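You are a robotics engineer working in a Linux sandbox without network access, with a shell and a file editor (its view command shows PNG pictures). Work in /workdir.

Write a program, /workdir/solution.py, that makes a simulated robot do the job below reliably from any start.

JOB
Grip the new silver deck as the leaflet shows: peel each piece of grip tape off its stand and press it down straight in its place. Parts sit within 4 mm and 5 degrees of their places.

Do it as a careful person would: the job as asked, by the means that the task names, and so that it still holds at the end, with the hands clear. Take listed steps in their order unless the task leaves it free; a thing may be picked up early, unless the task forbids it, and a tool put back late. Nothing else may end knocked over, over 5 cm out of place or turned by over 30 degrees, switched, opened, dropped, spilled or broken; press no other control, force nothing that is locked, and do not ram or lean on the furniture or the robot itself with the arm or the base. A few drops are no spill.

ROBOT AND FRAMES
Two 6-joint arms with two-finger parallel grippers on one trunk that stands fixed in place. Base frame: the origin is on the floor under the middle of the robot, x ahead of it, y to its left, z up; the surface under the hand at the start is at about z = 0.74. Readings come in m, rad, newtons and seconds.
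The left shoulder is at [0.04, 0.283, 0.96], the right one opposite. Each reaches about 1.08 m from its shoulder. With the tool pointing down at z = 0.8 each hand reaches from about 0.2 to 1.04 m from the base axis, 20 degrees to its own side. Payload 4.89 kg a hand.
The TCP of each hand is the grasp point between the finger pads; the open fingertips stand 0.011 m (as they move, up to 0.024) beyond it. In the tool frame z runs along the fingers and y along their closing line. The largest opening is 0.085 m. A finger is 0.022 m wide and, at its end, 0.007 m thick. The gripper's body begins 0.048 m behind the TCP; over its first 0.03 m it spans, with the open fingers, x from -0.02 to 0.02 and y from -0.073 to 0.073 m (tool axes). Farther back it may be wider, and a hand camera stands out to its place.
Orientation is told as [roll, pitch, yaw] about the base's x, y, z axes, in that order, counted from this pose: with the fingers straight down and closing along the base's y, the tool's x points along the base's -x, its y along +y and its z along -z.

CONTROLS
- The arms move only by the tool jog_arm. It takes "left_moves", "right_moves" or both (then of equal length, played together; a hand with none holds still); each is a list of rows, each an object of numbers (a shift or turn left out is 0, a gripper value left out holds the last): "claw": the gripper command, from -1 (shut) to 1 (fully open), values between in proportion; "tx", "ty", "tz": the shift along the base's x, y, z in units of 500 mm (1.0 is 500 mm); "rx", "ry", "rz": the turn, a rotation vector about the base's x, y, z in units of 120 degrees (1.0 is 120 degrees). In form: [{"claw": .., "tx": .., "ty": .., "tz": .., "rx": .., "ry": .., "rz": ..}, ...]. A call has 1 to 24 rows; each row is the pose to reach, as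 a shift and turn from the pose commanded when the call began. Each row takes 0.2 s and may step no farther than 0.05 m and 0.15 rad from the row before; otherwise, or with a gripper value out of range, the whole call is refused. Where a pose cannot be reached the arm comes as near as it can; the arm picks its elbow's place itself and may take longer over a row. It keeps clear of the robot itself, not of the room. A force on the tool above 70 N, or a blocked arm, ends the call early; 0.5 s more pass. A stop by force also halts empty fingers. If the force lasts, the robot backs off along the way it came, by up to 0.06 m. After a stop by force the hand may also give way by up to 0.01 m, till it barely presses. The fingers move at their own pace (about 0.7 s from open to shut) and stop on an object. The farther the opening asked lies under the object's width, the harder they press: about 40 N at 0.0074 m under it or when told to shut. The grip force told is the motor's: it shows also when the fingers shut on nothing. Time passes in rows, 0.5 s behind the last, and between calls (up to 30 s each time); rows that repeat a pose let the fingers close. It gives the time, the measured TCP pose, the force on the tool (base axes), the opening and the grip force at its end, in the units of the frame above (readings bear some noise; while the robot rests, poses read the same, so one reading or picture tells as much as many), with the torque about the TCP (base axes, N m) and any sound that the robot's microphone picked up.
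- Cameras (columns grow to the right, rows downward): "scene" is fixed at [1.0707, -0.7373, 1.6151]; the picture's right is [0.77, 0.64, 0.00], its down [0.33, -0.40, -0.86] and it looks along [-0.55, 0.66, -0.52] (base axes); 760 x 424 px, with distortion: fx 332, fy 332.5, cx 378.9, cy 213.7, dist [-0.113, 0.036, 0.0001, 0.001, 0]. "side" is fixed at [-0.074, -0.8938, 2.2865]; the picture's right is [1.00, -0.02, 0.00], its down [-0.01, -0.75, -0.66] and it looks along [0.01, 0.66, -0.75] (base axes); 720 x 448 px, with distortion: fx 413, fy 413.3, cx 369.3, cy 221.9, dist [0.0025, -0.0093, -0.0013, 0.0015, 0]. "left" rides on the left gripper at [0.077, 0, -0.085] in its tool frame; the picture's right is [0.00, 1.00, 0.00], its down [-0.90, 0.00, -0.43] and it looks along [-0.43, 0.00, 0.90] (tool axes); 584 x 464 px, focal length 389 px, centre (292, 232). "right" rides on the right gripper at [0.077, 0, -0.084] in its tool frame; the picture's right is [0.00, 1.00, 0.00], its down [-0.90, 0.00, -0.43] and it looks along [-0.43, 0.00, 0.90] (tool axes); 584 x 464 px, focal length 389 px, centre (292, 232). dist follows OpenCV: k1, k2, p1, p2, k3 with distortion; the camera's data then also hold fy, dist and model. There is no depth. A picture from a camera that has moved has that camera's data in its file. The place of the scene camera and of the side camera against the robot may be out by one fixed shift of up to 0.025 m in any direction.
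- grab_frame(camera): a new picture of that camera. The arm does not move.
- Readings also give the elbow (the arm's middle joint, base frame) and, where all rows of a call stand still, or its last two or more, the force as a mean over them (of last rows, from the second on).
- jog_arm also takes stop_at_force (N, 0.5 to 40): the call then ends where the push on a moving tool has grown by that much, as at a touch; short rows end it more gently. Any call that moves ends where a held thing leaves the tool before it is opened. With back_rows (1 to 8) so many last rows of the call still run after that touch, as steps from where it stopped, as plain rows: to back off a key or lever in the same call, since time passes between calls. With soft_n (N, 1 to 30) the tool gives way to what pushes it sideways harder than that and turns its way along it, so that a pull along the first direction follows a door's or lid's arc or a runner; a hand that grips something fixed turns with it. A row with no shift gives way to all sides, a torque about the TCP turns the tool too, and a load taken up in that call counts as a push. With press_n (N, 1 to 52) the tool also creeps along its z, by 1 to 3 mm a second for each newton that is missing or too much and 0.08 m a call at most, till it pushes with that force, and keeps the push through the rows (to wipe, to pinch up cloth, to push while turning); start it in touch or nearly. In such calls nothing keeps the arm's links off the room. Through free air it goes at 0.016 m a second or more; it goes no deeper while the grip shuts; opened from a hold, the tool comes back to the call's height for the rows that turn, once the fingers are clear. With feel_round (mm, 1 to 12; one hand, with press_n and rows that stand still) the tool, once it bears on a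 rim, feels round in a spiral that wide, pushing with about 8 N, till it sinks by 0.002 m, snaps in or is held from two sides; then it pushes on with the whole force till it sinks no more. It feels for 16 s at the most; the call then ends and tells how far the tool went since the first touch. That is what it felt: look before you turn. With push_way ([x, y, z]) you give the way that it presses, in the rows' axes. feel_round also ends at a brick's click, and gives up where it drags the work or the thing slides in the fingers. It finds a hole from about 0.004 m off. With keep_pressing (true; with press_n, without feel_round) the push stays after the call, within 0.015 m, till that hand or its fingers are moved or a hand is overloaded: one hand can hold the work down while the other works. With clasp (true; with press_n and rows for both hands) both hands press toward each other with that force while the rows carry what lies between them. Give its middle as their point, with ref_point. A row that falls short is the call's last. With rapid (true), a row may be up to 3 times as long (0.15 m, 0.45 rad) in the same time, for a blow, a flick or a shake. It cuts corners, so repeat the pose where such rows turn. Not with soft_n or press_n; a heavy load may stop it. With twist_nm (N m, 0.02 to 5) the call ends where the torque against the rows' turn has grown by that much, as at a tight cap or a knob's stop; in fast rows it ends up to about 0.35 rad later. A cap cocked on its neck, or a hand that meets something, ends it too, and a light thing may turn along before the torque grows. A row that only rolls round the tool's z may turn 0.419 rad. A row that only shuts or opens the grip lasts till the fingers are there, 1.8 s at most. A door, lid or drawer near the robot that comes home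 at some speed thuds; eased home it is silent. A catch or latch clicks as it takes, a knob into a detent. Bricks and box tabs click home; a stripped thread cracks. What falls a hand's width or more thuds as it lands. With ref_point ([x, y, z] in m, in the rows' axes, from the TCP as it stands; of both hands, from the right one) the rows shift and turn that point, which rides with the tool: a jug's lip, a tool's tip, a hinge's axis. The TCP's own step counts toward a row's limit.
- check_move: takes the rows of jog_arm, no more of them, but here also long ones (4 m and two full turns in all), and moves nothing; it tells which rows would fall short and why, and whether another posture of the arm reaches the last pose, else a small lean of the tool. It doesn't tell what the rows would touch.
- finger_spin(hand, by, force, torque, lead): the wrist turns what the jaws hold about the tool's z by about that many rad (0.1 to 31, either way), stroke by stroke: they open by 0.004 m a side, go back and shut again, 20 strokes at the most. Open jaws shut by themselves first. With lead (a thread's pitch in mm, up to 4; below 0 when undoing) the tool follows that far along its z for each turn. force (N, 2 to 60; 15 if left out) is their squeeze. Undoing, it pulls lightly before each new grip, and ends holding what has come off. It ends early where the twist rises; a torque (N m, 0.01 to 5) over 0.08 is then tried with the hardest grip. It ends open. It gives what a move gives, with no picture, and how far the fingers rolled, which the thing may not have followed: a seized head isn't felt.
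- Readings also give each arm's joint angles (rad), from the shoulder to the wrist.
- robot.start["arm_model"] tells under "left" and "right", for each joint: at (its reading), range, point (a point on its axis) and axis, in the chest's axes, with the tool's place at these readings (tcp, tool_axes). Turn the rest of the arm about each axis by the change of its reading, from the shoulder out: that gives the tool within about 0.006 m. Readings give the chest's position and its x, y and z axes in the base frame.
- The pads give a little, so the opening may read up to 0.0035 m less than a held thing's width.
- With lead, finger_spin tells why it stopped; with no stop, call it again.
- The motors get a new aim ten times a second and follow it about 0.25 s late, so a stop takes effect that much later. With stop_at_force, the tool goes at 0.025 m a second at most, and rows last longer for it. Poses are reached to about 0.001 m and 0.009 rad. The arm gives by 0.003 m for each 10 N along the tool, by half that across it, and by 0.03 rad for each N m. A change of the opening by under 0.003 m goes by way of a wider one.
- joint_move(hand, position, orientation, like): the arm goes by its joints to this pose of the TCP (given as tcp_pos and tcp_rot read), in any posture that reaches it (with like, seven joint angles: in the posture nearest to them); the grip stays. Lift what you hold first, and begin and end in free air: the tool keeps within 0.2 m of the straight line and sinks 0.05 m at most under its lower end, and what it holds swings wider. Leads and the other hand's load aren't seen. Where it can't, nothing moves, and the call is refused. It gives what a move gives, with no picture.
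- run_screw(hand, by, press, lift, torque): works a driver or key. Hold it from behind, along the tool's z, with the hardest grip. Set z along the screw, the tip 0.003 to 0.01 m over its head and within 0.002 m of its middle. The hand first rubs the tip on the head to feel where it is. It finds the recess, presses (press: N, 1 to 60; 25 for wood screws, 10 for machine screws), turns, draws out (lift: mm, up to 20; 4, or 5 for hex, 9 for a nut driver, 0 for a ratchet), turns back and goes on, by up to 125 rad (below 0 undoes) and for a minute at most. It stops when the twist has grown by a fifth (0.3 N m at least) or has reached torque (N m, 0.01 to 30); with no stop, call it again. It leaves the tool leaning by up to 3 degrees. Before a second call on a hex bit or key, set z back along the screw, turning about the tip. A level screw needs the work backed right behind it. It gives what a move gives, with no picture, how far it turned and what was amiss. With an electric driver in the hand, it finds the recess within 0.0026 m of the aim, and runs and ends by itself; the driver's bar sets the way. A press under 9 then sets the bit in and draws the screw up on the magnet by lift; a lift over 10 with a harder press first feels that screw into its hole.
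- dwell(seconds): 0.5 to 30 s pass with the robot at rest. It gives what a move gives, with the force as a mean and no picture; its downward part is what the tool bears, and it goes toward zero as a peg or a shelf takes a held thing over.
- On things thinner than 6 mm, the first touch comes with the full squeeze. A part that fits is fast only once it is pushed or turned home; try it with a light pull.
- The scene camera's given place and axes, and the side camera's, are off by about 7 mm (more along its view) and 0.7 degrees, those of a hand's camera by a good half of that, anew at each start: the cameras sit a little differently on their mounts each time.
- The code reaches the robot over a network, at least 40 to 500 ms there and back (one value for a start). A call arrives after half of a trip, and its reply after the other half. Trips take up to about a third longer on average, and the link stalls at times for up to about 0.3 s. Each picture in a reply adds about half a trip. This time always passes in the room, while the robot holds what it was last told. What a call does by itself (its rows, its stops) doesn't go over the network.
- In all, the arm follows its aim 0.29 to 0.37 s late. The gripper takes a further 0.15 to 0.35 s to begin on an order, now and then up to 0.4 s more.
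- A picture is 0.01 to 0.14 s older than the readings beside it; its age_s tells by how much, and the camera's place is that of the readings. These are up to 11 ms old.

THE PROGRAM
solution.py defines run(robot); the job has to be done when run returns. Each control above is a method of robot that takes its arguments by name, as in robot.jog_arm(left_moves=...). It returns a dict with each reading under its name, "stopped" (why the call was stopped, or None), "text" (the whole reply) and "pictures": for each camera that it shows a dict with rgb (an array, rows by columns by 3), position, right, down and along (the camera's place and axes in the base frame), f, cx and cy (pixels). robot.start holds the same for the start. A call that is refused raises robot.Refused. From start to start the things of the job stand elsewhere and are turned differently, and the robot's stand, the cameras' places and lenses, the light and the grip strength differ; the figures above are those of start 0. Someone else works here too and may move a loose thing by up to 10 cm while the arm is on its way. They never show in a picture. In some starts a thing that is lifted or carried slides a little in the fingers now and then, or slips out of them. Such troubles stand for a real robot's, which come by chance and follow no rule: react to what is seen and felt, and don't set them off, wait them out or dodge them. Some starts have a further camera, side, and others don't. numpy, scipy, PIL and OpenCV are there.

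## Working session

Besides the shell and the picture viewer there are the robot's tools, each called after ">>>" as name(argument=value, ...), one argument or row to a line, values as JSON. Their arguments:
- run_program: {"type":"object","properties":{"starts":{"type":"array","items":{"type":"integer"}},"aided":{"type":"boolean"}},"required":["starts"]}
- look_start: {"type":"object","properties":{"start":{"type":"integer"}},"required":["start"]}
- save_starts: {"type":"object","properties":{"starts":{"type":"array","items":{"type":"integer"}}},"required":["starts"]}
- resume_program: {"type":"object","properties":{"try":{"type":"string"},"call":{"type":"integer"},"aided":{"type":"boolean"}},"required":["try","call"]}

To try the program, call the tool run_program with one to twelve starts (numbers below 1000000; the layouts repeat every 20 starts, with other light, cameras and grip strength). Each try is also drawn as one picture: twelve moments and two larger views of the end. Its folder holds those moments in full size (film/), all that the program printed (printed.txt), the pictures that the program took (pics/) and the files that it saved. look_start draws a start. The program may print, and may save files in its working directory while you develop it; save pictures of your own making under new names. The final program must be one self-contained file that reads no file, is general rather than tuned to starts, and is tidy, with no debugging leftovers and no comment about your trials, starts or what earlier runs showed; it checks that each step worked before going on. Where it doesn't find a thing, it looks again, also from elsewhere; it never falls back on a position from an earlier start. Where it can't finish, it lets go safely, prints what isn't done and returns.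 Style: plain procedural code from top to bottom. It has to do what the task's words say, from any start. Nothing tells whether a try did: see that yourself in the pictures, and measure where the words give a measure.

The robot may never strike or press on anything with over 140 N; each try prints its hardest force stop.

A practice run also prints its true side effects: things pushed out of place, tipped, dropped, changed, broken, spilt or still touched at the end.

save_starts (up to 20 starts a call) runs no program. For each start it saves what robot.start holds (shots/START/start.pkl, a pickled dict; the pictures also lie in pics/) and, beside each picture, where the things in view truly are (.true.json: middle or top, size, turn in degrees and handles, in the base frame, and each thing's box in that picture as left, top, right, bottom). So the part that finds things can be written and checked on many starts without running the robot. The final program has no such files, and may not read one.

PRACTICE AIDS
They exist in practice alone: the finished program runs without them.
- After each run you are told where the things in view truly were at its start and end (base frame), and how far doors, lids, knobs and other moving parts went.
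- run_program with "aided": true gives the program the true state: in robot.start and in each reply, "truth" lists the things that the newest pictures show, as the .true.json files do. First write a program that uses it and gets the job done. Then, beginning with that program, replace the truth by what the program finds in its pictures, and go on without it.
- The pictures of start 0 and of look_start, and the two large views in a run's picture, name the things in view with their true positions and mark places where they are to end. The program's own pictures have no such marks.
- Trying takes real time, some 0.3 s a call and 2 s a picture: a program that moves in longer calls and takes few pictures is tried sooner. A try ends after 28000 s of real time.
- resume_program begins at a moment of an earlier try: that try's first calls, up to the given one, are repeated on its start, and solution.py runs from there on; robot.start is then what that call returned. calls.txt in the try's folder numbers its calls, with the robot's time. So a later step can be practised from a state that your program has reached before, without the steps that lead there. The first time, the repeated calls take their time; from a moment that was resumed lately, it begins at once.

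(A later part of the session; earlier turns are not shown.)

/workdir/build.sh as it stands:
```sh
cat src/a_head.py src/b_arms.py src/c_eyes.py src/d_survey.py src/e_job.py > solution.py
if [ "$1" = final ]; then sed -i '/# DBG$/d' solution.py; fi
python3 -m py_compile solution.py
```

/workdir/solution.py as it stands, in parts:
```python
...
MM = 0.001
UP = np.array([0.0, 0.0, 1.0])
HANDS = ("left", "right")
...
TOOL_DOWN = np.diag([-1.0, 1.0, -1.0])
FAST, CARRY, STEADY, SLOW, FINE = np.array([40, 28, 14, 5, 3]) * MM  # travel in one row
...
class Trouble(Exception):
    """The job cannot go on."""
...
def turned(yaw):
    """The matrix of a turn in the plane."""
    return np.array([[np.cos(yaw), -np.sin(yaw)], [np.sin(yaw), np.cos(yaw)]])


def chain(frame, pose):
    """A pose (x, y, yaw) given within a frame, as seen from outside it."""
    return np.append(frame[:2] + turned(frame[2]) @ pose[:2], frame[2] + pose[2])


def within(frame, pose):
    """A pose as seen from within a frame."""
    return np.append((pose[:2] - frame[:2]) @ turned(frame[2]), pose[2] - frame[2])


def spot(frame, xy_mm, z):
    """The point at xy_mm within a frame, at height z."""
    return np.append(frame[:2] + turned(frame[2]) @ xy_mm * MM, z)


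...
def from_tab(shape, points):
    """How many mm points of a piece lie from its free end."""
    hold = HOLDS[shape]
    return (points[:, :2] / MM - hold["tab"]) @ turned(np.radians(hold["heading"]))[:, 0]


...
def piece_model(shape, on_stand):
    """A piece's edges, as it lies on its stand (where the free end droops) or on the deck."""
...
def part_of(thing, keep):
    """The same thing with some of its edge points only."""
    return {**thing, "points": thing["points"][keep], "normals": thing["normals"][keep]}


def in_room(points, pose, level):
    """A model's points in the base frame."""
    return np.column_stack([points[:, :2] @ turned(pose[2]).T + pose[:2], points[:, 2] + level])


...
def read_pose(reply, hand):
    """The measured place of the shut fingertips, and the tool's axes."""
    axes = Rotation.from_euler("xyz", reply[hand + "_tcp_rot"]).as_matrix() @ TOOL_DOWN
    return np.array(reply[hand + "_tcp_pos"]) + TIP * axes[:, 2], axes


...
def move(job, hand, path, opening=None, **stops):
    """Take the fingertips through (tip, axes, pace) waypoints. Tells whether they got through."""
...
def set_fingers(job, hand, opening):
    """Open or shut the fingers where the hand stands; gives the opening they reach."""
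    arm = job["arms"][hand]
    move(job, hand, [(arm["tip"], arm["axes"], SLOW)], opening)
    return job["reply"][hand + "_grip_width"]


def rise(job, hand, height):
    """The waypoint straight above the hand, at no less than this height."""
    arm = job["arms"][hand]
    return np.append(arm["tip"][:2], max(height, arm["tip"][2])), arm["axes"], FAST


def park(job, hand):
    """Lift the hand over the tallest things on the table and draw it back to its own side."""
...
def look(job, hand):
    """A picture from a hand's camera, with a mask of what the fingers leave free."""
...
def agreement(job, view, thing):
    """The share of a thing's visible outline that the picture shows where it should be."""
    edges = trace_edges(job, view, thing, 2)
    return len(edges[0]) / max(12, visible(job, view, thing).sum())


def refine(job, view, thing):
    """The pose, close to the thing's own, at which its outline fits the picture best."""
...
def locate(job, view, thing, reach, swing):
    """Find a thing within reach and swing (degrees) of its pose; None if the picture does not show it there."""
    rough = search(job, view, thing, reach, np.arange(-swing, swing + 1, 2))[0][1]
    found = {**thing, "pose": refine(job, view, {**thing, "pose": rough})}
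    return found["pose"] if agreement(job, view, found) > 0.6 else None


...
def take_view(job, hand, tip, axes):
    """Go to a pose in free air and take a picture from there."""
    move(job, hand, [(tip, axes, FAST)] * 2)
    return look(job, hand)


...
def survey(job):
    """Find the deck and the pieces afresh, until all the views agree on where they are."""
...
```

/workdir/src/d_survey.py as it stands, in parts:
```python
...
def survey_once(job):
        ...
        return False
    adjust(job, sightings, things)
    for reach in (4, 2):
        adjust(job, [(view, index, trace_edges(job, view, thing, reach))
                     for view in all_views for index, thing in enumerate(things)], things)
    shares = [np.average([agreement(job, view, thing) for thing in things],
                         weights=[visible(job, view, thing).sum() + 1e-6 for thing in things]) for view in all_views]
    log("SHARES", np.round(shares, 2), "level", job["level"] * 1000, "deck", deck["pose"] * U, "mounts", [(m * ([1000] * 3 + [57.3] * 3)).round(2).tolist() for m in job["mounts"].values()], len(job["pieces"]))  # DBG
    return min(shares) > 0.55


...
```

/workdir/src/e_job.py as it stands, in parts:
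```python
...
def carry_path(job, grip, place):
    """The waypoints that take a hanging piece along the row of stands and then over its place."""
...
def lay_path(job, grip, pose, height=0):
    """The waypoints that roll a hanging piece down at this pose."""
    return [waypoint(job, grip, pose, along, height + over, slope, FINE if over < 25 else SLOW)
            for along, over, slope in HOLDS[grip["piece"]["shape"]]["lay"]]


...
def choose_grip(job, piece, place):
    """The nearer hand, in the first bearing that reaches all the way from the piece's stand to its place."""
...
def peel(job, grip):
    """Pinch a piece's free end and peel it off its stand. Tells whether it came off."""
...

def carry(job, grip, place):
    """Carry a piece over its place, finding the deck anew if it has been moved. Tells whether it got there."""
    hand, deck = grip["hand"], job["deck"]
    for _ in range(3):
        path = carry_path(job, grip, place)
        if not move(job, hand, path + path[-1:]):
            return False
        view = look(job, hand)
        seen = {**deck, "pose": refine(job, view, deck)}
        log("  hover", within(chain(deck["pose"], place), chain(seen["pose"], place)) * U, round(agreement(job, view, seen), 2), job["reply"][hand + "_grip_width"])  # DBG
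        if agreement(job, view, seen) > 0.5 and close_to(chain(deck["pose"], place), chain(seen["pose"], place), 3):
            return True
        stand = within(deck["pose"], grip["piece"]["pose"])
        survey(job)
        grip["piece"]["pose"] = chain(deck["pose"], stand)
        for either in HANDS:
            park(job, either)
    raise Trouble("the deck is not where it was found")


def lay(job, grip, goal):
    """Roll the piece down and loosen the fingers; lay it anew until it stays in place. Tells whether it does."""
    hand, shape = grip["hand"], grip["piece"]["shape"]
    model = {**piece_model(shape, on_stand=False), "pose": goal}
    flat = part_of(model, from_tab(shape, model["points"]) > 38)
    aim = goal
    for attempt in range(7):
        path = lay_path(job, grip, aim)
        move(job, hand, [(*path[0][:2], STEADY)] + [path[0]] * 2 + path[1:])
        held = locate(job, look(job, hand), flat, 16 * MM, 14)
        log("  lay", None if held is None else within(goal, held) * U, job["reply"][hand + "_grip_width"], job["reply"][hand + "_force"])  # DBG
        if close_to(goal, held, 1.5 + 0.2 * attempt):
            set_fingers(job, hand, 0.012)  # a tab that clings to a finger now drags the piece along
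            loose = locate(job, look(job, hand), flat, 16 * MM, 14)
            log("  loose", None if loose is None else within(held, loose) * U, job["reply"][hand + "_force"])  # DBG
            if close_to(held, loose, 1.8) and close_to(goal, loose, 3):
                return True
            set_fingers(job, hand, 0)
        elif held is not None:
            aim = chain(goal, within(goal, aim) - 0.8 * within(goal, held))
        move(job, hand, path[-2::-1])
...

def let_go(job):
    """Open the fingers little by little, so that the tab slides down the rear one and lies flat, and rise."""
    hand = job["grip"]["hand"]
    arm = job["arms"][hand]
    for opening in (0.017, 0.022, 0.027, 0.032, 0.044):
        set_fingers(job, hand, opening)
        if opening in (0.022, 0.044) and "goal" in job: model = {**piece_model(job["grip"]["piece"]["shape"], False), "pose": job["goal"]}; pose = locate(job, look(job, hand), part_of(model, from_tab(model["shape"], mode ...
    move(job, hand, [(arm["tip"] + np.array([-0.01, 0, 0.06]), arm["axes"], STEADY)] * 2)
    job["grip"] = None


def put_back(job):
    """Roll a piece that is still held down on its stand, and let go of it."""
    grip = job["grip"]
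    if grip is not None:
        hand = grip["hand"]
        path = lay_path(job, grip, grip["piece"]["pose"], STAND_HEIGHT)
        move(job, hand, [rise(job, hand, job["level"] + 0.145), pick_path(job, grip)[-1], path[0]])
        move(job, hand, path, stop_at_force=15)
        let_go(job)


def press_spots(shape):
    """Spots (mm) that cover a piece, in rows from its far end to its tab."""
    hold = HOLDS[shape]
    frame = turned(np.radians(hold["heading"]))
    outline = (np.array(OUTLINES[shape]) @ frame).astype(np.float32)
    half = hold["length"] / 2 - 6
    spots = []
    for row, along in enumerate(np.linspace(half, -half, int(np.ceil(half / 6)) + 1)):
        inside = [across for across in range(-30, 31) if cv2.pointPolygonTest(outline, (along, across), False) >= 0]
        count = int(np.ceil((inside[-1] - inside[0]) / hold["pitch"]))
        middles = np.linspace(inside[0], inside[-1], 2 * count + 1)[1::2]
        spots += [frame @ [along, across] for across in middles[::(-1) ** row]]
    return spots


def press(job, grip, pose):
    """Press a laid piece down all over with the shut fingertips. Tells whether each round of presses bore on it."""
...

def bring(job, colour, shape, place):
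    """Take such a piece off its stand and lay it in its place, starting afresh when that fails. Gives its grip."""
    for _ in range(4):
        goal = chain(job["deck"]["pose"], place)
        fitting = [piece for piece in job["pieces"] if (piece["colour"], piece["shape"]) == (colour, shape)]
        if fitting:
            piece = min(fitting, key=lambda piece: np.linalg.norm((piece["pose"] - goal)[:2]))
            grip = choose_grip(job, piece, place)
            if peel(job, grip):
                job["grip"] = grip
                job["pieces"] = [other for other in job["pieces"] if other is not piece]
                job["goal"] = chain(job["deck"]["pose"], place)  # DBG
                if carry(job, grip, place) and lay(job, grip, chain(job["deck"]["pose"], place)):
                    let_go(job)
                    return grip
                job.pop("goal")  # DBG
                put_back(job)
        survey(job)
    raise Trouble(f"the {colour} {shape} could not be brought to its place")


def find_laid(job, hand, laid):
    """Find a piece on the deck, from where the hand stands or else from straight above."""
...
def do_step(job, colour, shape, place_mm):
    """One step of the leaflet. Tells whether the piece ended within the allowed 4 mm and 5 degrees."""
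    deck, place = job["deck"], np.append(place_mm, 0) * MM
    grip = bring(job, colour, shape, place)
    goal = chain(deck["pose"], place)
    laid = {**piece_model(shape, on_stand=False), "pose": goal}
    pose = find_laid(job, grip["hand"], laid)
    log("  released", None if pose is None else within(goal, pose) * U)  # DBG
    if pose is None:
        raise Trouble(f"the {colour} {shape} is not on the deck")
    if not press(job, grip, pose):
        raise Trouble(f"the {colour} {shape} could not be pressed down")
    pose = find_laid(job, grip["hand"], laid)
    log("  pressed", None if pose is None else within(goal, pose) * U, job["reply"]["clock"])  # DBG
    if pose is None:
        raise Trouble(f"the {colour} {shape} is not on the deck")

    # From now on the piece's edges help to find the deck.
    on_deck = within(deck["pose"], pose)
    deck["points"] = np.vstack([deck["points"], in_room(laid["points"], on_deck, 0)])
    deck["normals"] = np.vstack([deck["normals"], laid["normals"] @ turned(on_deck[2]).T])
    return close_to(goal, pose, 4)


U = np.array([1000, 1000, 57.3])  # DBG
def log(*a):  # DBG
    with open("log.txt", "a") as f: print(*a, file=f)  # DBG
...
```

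View /workdir/tmp/x.png

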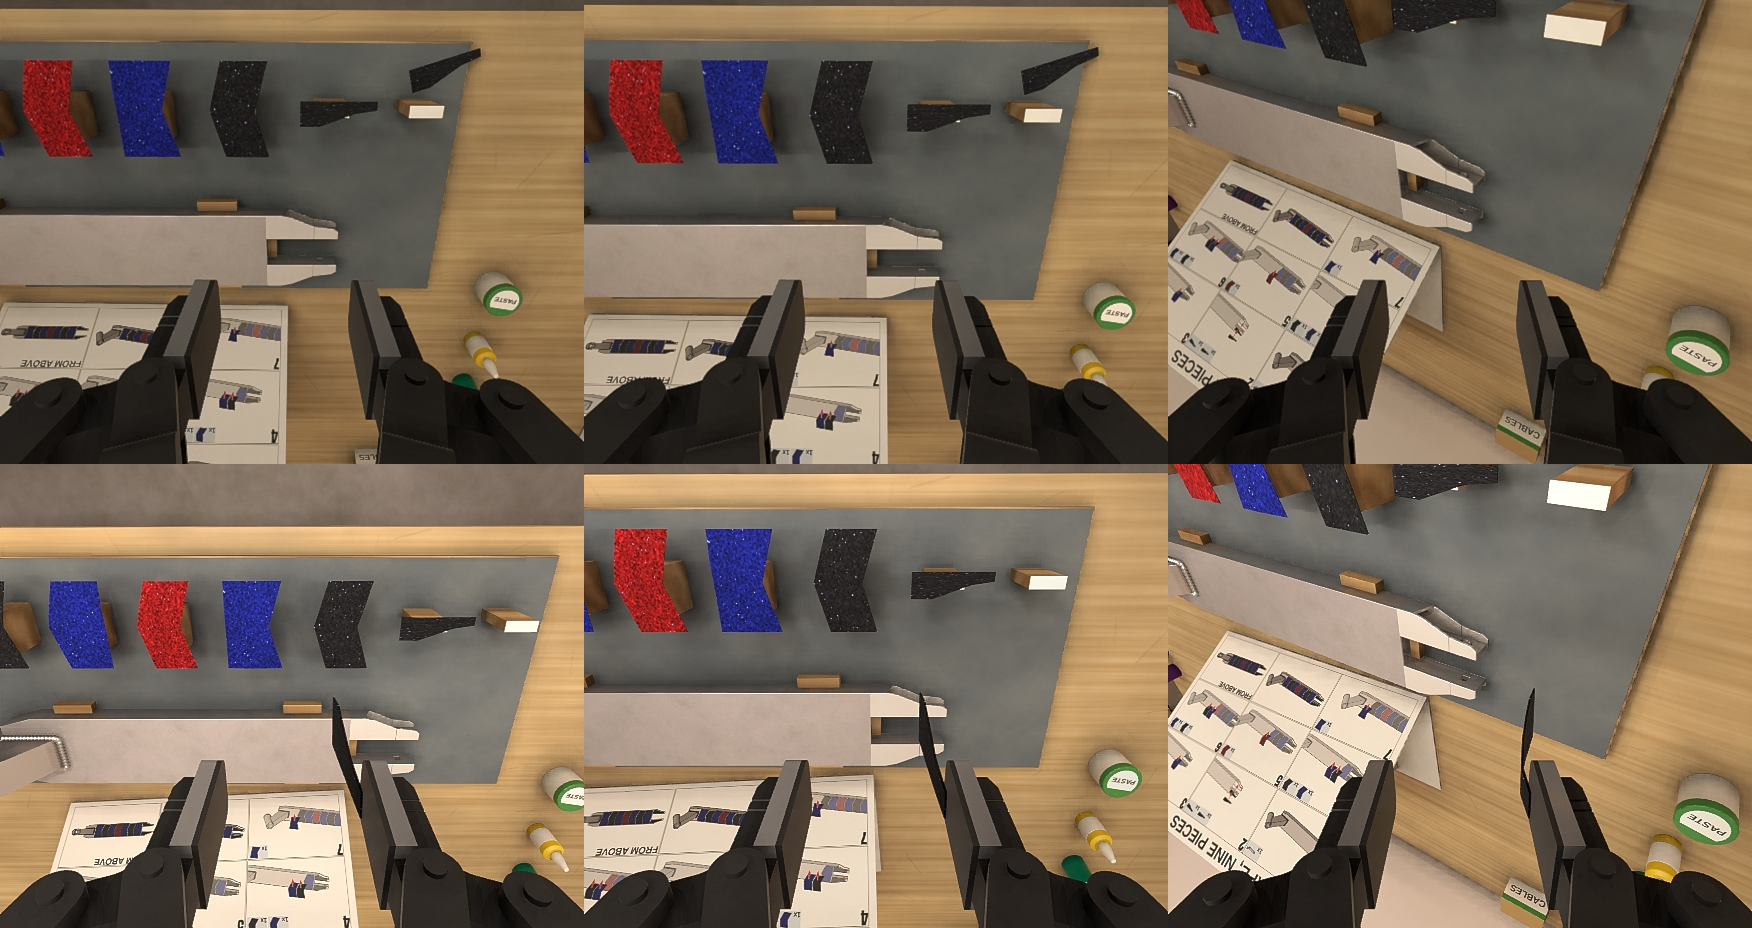

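```bash
cd /workdir; cp src/e_job.py dev/e_job_028.py; python3 - <<'E'
s=open('src/e_job.py').read()
a=s.index('def carry(job'); b=s.index('def let_go(job')
s=s[:a]+'''def carry(job, grip, place):
    """Carry a piece over its place; if the deck is not seen where it was, find it anew."""
    hand, deck = grip["hand"], job["deck"]
    for _ in range(3):
        grip["goal"] = chain(deck["pose"], place)
        path = carry_path(job, grip, place)
        if move(job, hand, path + path[-1:]):
            view = look(job, hand)
            seen = {**deck, "pose": refine(job, view, deck)}
            log("  hover", within(grip["goal"], chain(seen["pose"], place)) * U, round(agreement(job, view, seen), 2), job["reply"][hand + "_grip_width"])  # DBG
            if agreement(job, view, seen) > 0.5 and close_to(grip["goal"], chain(seen["pose"], place), 3):
                return
        stand = within(deck["pose"], grip["piece"]["pose"])
        survey(job)
        grip["piece"]["pose"] = chain(deck["pose"], stand)
        for either in HANDS:
            park(job, either)
    raise Trouble("the deck is not where it was found")


def lay(job, grip):
    """Roll the piece down and loosen the fingers; lift it and lay it anew while it does not stay in its place."""
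    hand, shape, goal = grip["hand"], grip["piece"]["shape"], grip["goal"]
    model = {**piece_model(shape, on_stand=False), "pose": goal}
    flat = part_of(model, from_tab(shape, model["points"]) > 38)
    aim, way_up = goal, []
    for attempt in range(9):
        move(job, hand, way_up)
        path = lay_path(job, grip, aim)
        move(job, hand, [(*path[0][:2], STEADY)] + [path[0]] * 2 + path[1:])
        view = look(job, hand)  # DBG
        held = locate(job, look(job, hand), flat, 16 * MM, 14)
        log("  lay", None if held is None else within(goal, held) * U, job["reply"][hand + "_grip_width"], job["reply"][hand + "_force"])  # DBG
        log("  deck", within(goal, chain(refine(job, view, job["deck"]), within(job["deck"]["pose"], goal))) * U, (read_pose(job["reply"], hand)[0] - path[-1][0]) * 1000)  # DBG
        if close_to(goal, held, 1.5 + 0.2 * attempt):
            set_fingers(job, hand, 0.012)  # a tab that clings to a finger now drags the piece along
            loose = locate(job, look(job, hand), flat, 16 * MM, 14)
            log("  loose", None if loose is None else within(held, loose) * U, job["reply"][hand + "_force"])  # DBG
            if close_to(held, loose, 1.8) and close_to(goal, loose, 3):
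                return
            set_fingers(job, hand, 0)
        elif held is not None:
            aim = chain(goal, within(goal, aim) - 0.8 * within(goal, held))
        way_up = path[-2::-1]


'''+s[b:]
import re
s=re.sub(r'        if opening in \(0.022, 0.044\).*\n','',s)
a=s.index('def put_back(job'); b=s.index('def press_spots(')
s=s[:a]+'''def set_down(job):
    """Let go of a piece that is still held: on the deck, which holds it fast enough to draw it off the fingers."""
    grip = job["grip"]
    if grip is not None:
        hand = grip["hand"]
        path = lay_path(job, grip, grip["goal"])
        tip, axes, _ = path[0]
        move(job, hand, [rise(job, hand, tip[2] + 0.2), (tip + 0.2 * UP, axes, CARRY)])
        move(job, hand, path, stop_at_force=15)
        let_go(job)


'''+s[b:]
a=s.index('def bring(job'); b=s.index('    if not press(job, grip, pose):')
s=s[:a]+'''def find_laid(job, grip):
    """Find the piece on the deck, from where the hand stands or else from straight above."""
    hand = grip["hand"]
    laid = {**piece_model(grip["piece"]["shape"], on_stand=False), "pose": grip["goal"]}
    pose = locate(job, look(job, hand), laid, 20 * MM, 14)
    if pose is None:
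        above = spot(laid["pose"], (-110, 0), job["level"] + 0.16)
        move(job, hand, [rise(job, hand, above[2])])
        pose = locate(job, take_view(job, hand, above, TOOL_DOWN), laid, 20 * MM, 14)
    return pose


def bring(job, colour, shape, place):
    """Take such a piece from its stand to its place, looking afresh when that fails. Gives its grip and its pose."""
    for _ in range(4):
        goal = chain(job["deck"]["pose"], place)
        fitting = [piece for piece in job["pieces"] if (piece["colour"], piece["shape"]) == (colour, shape)]
        if fitting:
            piece = min(fitting, key=lambda piece: np.linalg.norm((piece["pose"] - goal)[:2]))
            grip = choose_grip(job, piece, place)
            if peel(job, grip):
                job["grip"] = grip
                job["pieces"] = [other for other in job["pieces"] if other is not piece]
                carry(job, grip, place)
                lay(job, grip)
                let_go(job)
                pose = find_laid(job, grip)
                if pose is not None:
                    return grip, pose
        survey(job)
    raise Trouble(f"the {colour} {shape} could not be brought to its place")


def do_step(job, colour, shape, place_mm):
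    """One step of the leaflet. Tells whether the piece ended within the allowed 4 mm and 5 degrees."""
    grip, pose = bring(job, colour, shape, np.append(place_mm, 0) * MM)
    log("  released", within(grip["goal"], pose) * U)  # DBG
'''+s[b:]
old=s[s.index('    pose = find_laid(job, grip["hand"], laid)\n    log("  pressed"'):s.index('U = np.array')]
s=s.replace(old,'''    pose = find_laid(job, grip)
    log("  pressed", None if pose is None else within(grip["goal"], pose) * U, job["reply"]["clock"], pose * U)  # DBG
    if pose is None:
        raise Trouble(f"the {colour} {shape} is no longer on the deck")

    # From now on the piece's edges help to find the deck.
    deck, edges = job["deck"], piece_model(shape, on_stand=False)
    on_deck = within(deck["pose"], pose)
    deck["points"] = np.vstack([deck["points"], in_room(edges["points"], on_deck, 0)])
    deck["normals"] = np.vstack([deck["normals"], edges["normals"] @ turned(on_deck[2]).T])
    return close_to(grip["goal"], pose, 4)


''')
s=s.replace('        put_back(job)\n','        set_down(job)\n')
assert 'put_back' not in s
open('src/e_job.py','w').write(s)
E
cat > dev/force.py <<'E'


# ---- test harness: forces the abort paths
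_lay, _carry, _close_to = lay, carry, close_to
def lay(job, grip):
    global close_to
    if grip["piece"]["shape"] == "near strip":
        log("FORCE never converges")
        close_to = lambda a, b, limit: False
    try:
        return _lay(job, grip)
    finally:
        close_to = _close_to
def carry(job, grip, place):
    _carry(job, grip, place)
    far = job["deck"]["pose"][0] > 0.87
    if grip["piece"]["shape"] == ("toe piece" if far else "far strip"):
        log("FORCE abort")
        for either in HANDS:
            park(job, either)
        raise Trouble("forced")
def do_step(job, colour, shape, place, _do=do_step):
    if job["deck"]["pose"][0] > 0.87 and shape != "toe piece":
        return False
    return _do(job, colour, shape, place)
E
bash build.sh; cat dev/force.py >> solution.py; python3 -m py_compile solution.py; python3 -m pyflakes solution.py 2>&1 | head
```

```text
python3.13: No module named pyflakes
```

>>> run_program(
  starts=[9,10,16,18],
)

```text
start 9: the program ran to its end; ended at 300 s after 113 calls; force stops 0; side effects: none; picture: runs/029_start9/film.png
truly, at the start (base frame, m): black grip tape strip middle [0.622, 0.367, 0.812], turned -90.0 degrees; black grip tape strip middle [0.62, 0.272, 0.812], turned -90.0 degrees; blue grip tape heel piece middle [0.621, -0.112, 0.811], turned -90.0 degrees; black grip tape chevron middle [0.621, 0.172, 0.811], turned -90.0 degrees; blue grip tape chevron middle [0.621, -0.298, 0.811], turned -90.0 degrees; red grip tape chevron middle [0.621, -0.016, 0.811], turned -90.0 degrees; blue grip tape chevron middle [0.621, -0.392, 0.811], turned -90.0 degrees; black grip tape chevron middle [0.621, -0.204, 0.811], turned -90.0 degrees; blue grip tape toe piece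 middle [0.621, 0.079, 0.811], turned -90.0 degrees; grip tape kit board middle [0.716, -0.02, 0.776], turned -90.0 degrees; new silver scooter deck middle [0.801, -0.041, 0.856], turned -90.0 degrees
truly, at the end (base frame, m): black grip tape strip middle [0.769, 0.233, 0.78], turned -89.0 degrees; black grip tape strip middle [0.832, 0.239, 0.78], turned -90.0 degrees; blue grip tape heel piece middle [0.621, -0.112, 0.811], turned -90.0 degrees; black grip tape chevron middle [0.621, 0.172, 0.811], turned -90.0 degrees; blue grip tape chevron middle [0.621, -0.298, 0.811], turned -90.0 degrees; red grip tape chevron middle [0.621, -0.016, 0.811], turned -90.0 degrees; blue grip tape chevron middle [0.621, -0.392, 0.811], turned -90.0 degrees; black grip tape chevron middle [0.621, -0.204, 0.811], turned -90.0 degrees; blue grip tape toe piece middle [0.621, 0.079, 0.811], turned -90.0 degrees; white axle bolt pack middle [0.696, 0.65, 0.751], turned -86.0 degrees
Stopped: forced.
Not done: piece 2, the black far strip, is not pressed down in its place.
Not done: piece 3, the blue heel piece, is not pressed down in its place.
Not done: piece 4, the black chevron, is not pressed down in its place.
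Not done: piece 5, the blue chevron, is not pressed down in its place.
Not done: piece 6, the red chevron, is not pressed down in its place.
Not done: piece 7, the blue chevron, is not pressed down in its place.
Not done: piece 8, the black chevron, is not pressed down in its place.
Not done: piece 9, the blue toe piece, is not pressed down in its place.

start 10: the program ran to its end; ended at 285 s after 113 calls; force stops 0; side effects: none; picture: runs/029_start10/film.png
truly, at the start (base frame, m): black grip tape strip middle [0.672, 0.467, 0.812], turned -90.0 degrees; black grip tape strip middle [0.67, 0.372, 0.812], turned -90.0 degrees; blue grip tape heel piece middle [0.671, -0.012, 0.811], turned -90.0 degrees; black grip tape chevron middle [0.671, 0.272, 0.811], turned -90.0 degrees; blue grip tape chevron middle [0.671, -0.198, 0.811], turned -90.0 degrees; red grip tape chevron middle [0.671, 0.084, 0.811], turned -90.0 degrees; blue grip tape chevron middle [0.671, -0.292, 0.811], turned -90.0 degrees; black grip tape chevron middle [0.671, -0.104, 0.811], turned -90.0 degrees; blue grip tape toe piece middle [0.671, 0.179, 0.811], turned -90.0 degrees; new silver scooter deck middle [0.851, 0.059, 0.856], turned -90.0 degrees; grip tape kit board middle [0.766, 0.08, 0.776], turned -90.0 degrees
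truly, at the end (base frame, m): black grip tape strip middle [0.821, 0.334, 0.78], turned -90.0 degrees; black grip tape strip middle [0.884, 0.333, 0.78], turned -90.0 degrees; blue grip tape heel piece middle [0.671, -0.012, 0.811], turned -90.0 degrees; black grip tape chevron middle [0.671, 0.272, 0.811], turned -90.0 degrees; blue grip tape chevron middle [0.671, -0.198, 0.811], turned -90.0 degrees; red grip tape chevron middle [0.671, 0.084, 0.811], turned -90.0 degrees; blue grip tape chevron middle [0.671, -0.292, 0.811], turned -90.0 degrees; black grip tape chevron middle [0.671, -0.104, 0.811], turned -90.0 degrees; blue grip tape toe piece middle [0.671, 0.179, 0.811], turned -90.0 degrees
Stopped: forced.
Not done: piece 2, the black far strip, is not pressed down in its place.
Not done: piece 3, the blue heel piece, is not pressed down in its place.
Not done: piece 4, the black chevron, is not pressed down in its place.
Not done: piece 5, the blue chevron, is not pressed down in its place.
Not done: piece 6, the red chevron, is not pressed down in its place.
Not done: piece 7, the blue chevron, is not pressed down in its place.
Not done: piece 8, the black chevron, is not pressed down in its place.
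Not done: piece 9, the blue toe piece, is not pressed down in its place.

start 16: the program ran to its end; ended at 136 s after 43 calls; force stops 0; side effects: none; picture: runs/029_start16/film.png
truly, at the start (base frame, m): black grip tape strip middle [0.722, 0.417, 0.812], turned -90.0 degrees; black grip tape strip middle [0.72, 0.322, 0.812], turned -90.0 degrees; blue grip tape heel piece middle [0.721, -0.062, 0.811], turned -90.0 degrees; black grip tape chevron middle [0.721, 0.222, 0.811], turned -90.0 degrees; blue grip tape chevron middle [0.721, -0.248, 0.811], turned -90.0 degrees; red grip tape chevron middle [0.721, 0.034, 0.811], turned -90.0 degrees; blue grip tape chevron middle [0.721, -0.342, 0.811], turned -90.0 degrees; black grip tape chevron middle [0.721, -0.154, 0.811], turned -90.0 degrees; blue grip tape toe piece middle [0.721, 0.129, 0.811], turned -90.0 degrees
truly, at the end (base frame, m): black grip tape strip middle [0.722, 0.417, 0.812], turned -90.0 degrees; black grip tape strip middle [0.72, 0.322, 0.812], turned -90.0 degrees; blue grip tape heel piece middle [0.721, -0.062, 0.811], turned -90.0 degrees; black grip tape chevron middle [0.721, 0.222, 0.811], turned -90.0 degrees; blue grip tape chevron middle [0.721, -0.248, 0.811], turned -90.0 degrees; red grip tape chevron middle [0.721, 0.034, 0.811], turned -90.0 degrees; blue grip tape chevron middle [0.721, -0.342, 0.811], turned -90.0 degrees; black grip tape chevron middle [0.721, -0.154, 0.811], turned -90.0 degrees; blue grip tape toe piece middle [0.902, -0.092, 0.781], turned -90.0 degrees
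Stopped: forced.
Not done: piece 1, the black near strip, is not pressed down in its place.
Not done: piece 2, the black far strip, is not pressed down in its place.
Not done: piece 3, the blue heel piece, is not pressed down in its place.
Not done: piece 4, the black chevron, is not pressed down in its place.
Not done: piece 5, the blue chevron, is not pressed down in its place.
Not done: piece 6, the red chevron, is not pressed down in its place.
Not done: piece 7, the blue chevron, is not pressed down in its place.
Not done: piece 8, the black chevron, is not pressed down in its place.
Not done: piece 9, the blue toe piece, is not pressed down in its place.

start 18: the program ran to its end; ended at 143 s after 43 calls; force stops 0; side effects: none; picture: runs/029_start18/film.png
truly, at the start (base frame, m): black grip tape strip middle [0.772, 0.367, 0.812], turned -90.0 degrees; black grip tape strip middle [0.77, 0.272, 0.812], turned -90.0 degrees; blue grip tape heel piece middle [0.771, -0.112, 0.811], turned -90.0 degrees; black grip tape chevron middle [0.771, 0.173, 0.811], turned -90.0 degrees; blue grip tape chevron middle [0.771, -0.297, 0.811], turned -90.0 degrees; red grip tape chevron middle [0.771, -0.015, 0.811], turned -90.0 degrees; blue grip tape chevron middle [0.771, -0.391, 0.811], turned -90.0 degrees; black grip tape chevron middle [0.771, -0.203, 0.811], turned -90.0 degrees; blue grip tape toe piece middle [0.771, 0.079, 0.811], turned -90.0 degrees
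truly, at the end (base frame, m): black grip tape strip middle [0.772, 0.367, 0.812], turned -90.0 degrees; black grip tape strip middle [0.77, 0.272, 0.812], turned -90.0 degrees; blue grip tape heel piece middle [0.771, -0.112, 0.811], turned -90.0 degrees; black grip tape chevron middle [0.771, 0.173, 0.811], turned -90.0 degrees; blue grip tape chevron middle [0.771, -0.297, 0.811], turned -90.0 degrees; red grip tape chevron middle [0.771, -0.015, 0.811], turned -90.0 degrees; blue grip tape chevron middle [0.771, -0.391, 0.811], turned -90.0 degrees; black grip tape chevron middle [0.771, -0.203, 0.811], turned -90.0 degrees; blue grip tape toe piece middle [0.951, -0.143, 0.781], turned -90.0 degrees
Stopped: forced.
Not done: piece 1, the black near strip, is not pressed down in its place.
Not done: piece 2, the black far strip, is not pressed down in its place.
Not done: piece 3, the blue heel piece, is not pressed down in its place.
Not done: piece 4, the black chevron, is not pressed down in its place.
Not done: piece 5, the blue chevron, is not pressed down in its place.
Not done: piece 6, the red chevron, is not pressed down in its place.
Not done: piece 7, the blue chevron, is not pressed down in its place.
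Not done: piece 8, the black chevron, is not pressed down in its place.
Not done: piece 9, the blue toe piece, is not pressed down in its place.
```

```bash
cd /workdir; python3 - <<'E'
def sub(f,a,b):
    s=open(f).read(); assert s.count(a)==1,(f,a,s.count(a)); open(f,'w').write(s.replace(a,b))
sub('src/e_job.py','''        view = look(job, hand)  # DBG
        held = locate(job, look(job, hand), flat, 16 * MM, 14)
''','''        view = look(job, hand)
        held = locate(job, view, flat, 16 * MM, 14)
''')
sub('src/d_survey.py','''    return min(shares) > 0.55
''','''    log("STANDS", [(p["colour"], p["shape"], (p["pose"] * U).round(2).tolist()) for p in sorted(job["pieces"], key=lambda p: -p["pose"][1])])  # DBG
    return min(shares) > 0.55
''')
E
grep -h -E "lay |FORCE|released|pressed" runs/029_start9/log.txt | cut -c1-120; bash build.sh
```

```text
FORCE never converges
  lay [-0.31  0.9   0.02] 0.0009 [0.2, 0.0, 1.1]
  lay [-0.84 -1.32 -0.08] 0.0009 [0.4, 0.4, 0.6]
  lay [ 1.98  0.07 -2.3 ] 0.0009 [-0.3, -1.3, 0.5]
  lay [-1.82 -0.12  2.03] 0.0009 [0.0, 0.0, -0.3]
  lay [-0.05 -0.05  0.72] 0.0009 [0.1, 0.4, 0.2]
  lay [ 0.44 -0.5  -0.09] 0.0009 [0.6, -0.4, -0.9]
  lay [ 1.22 -0.31 -2.5 ] 0.0009 [-0.5, 0.2, 0.4]
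  lay [-0.43 -0.21  1.02] 0.0009 [0.8, -3.4, -0.7]
  lay [0.23 0.1  1.19] 0.0009 [0.5, 0.5, 0.2]
  released [0.17 0.05 1.12]
  pressed [0.37 0.49 1.11] 245.6 [766.52 232.07   1.21]
FORCE abort
```

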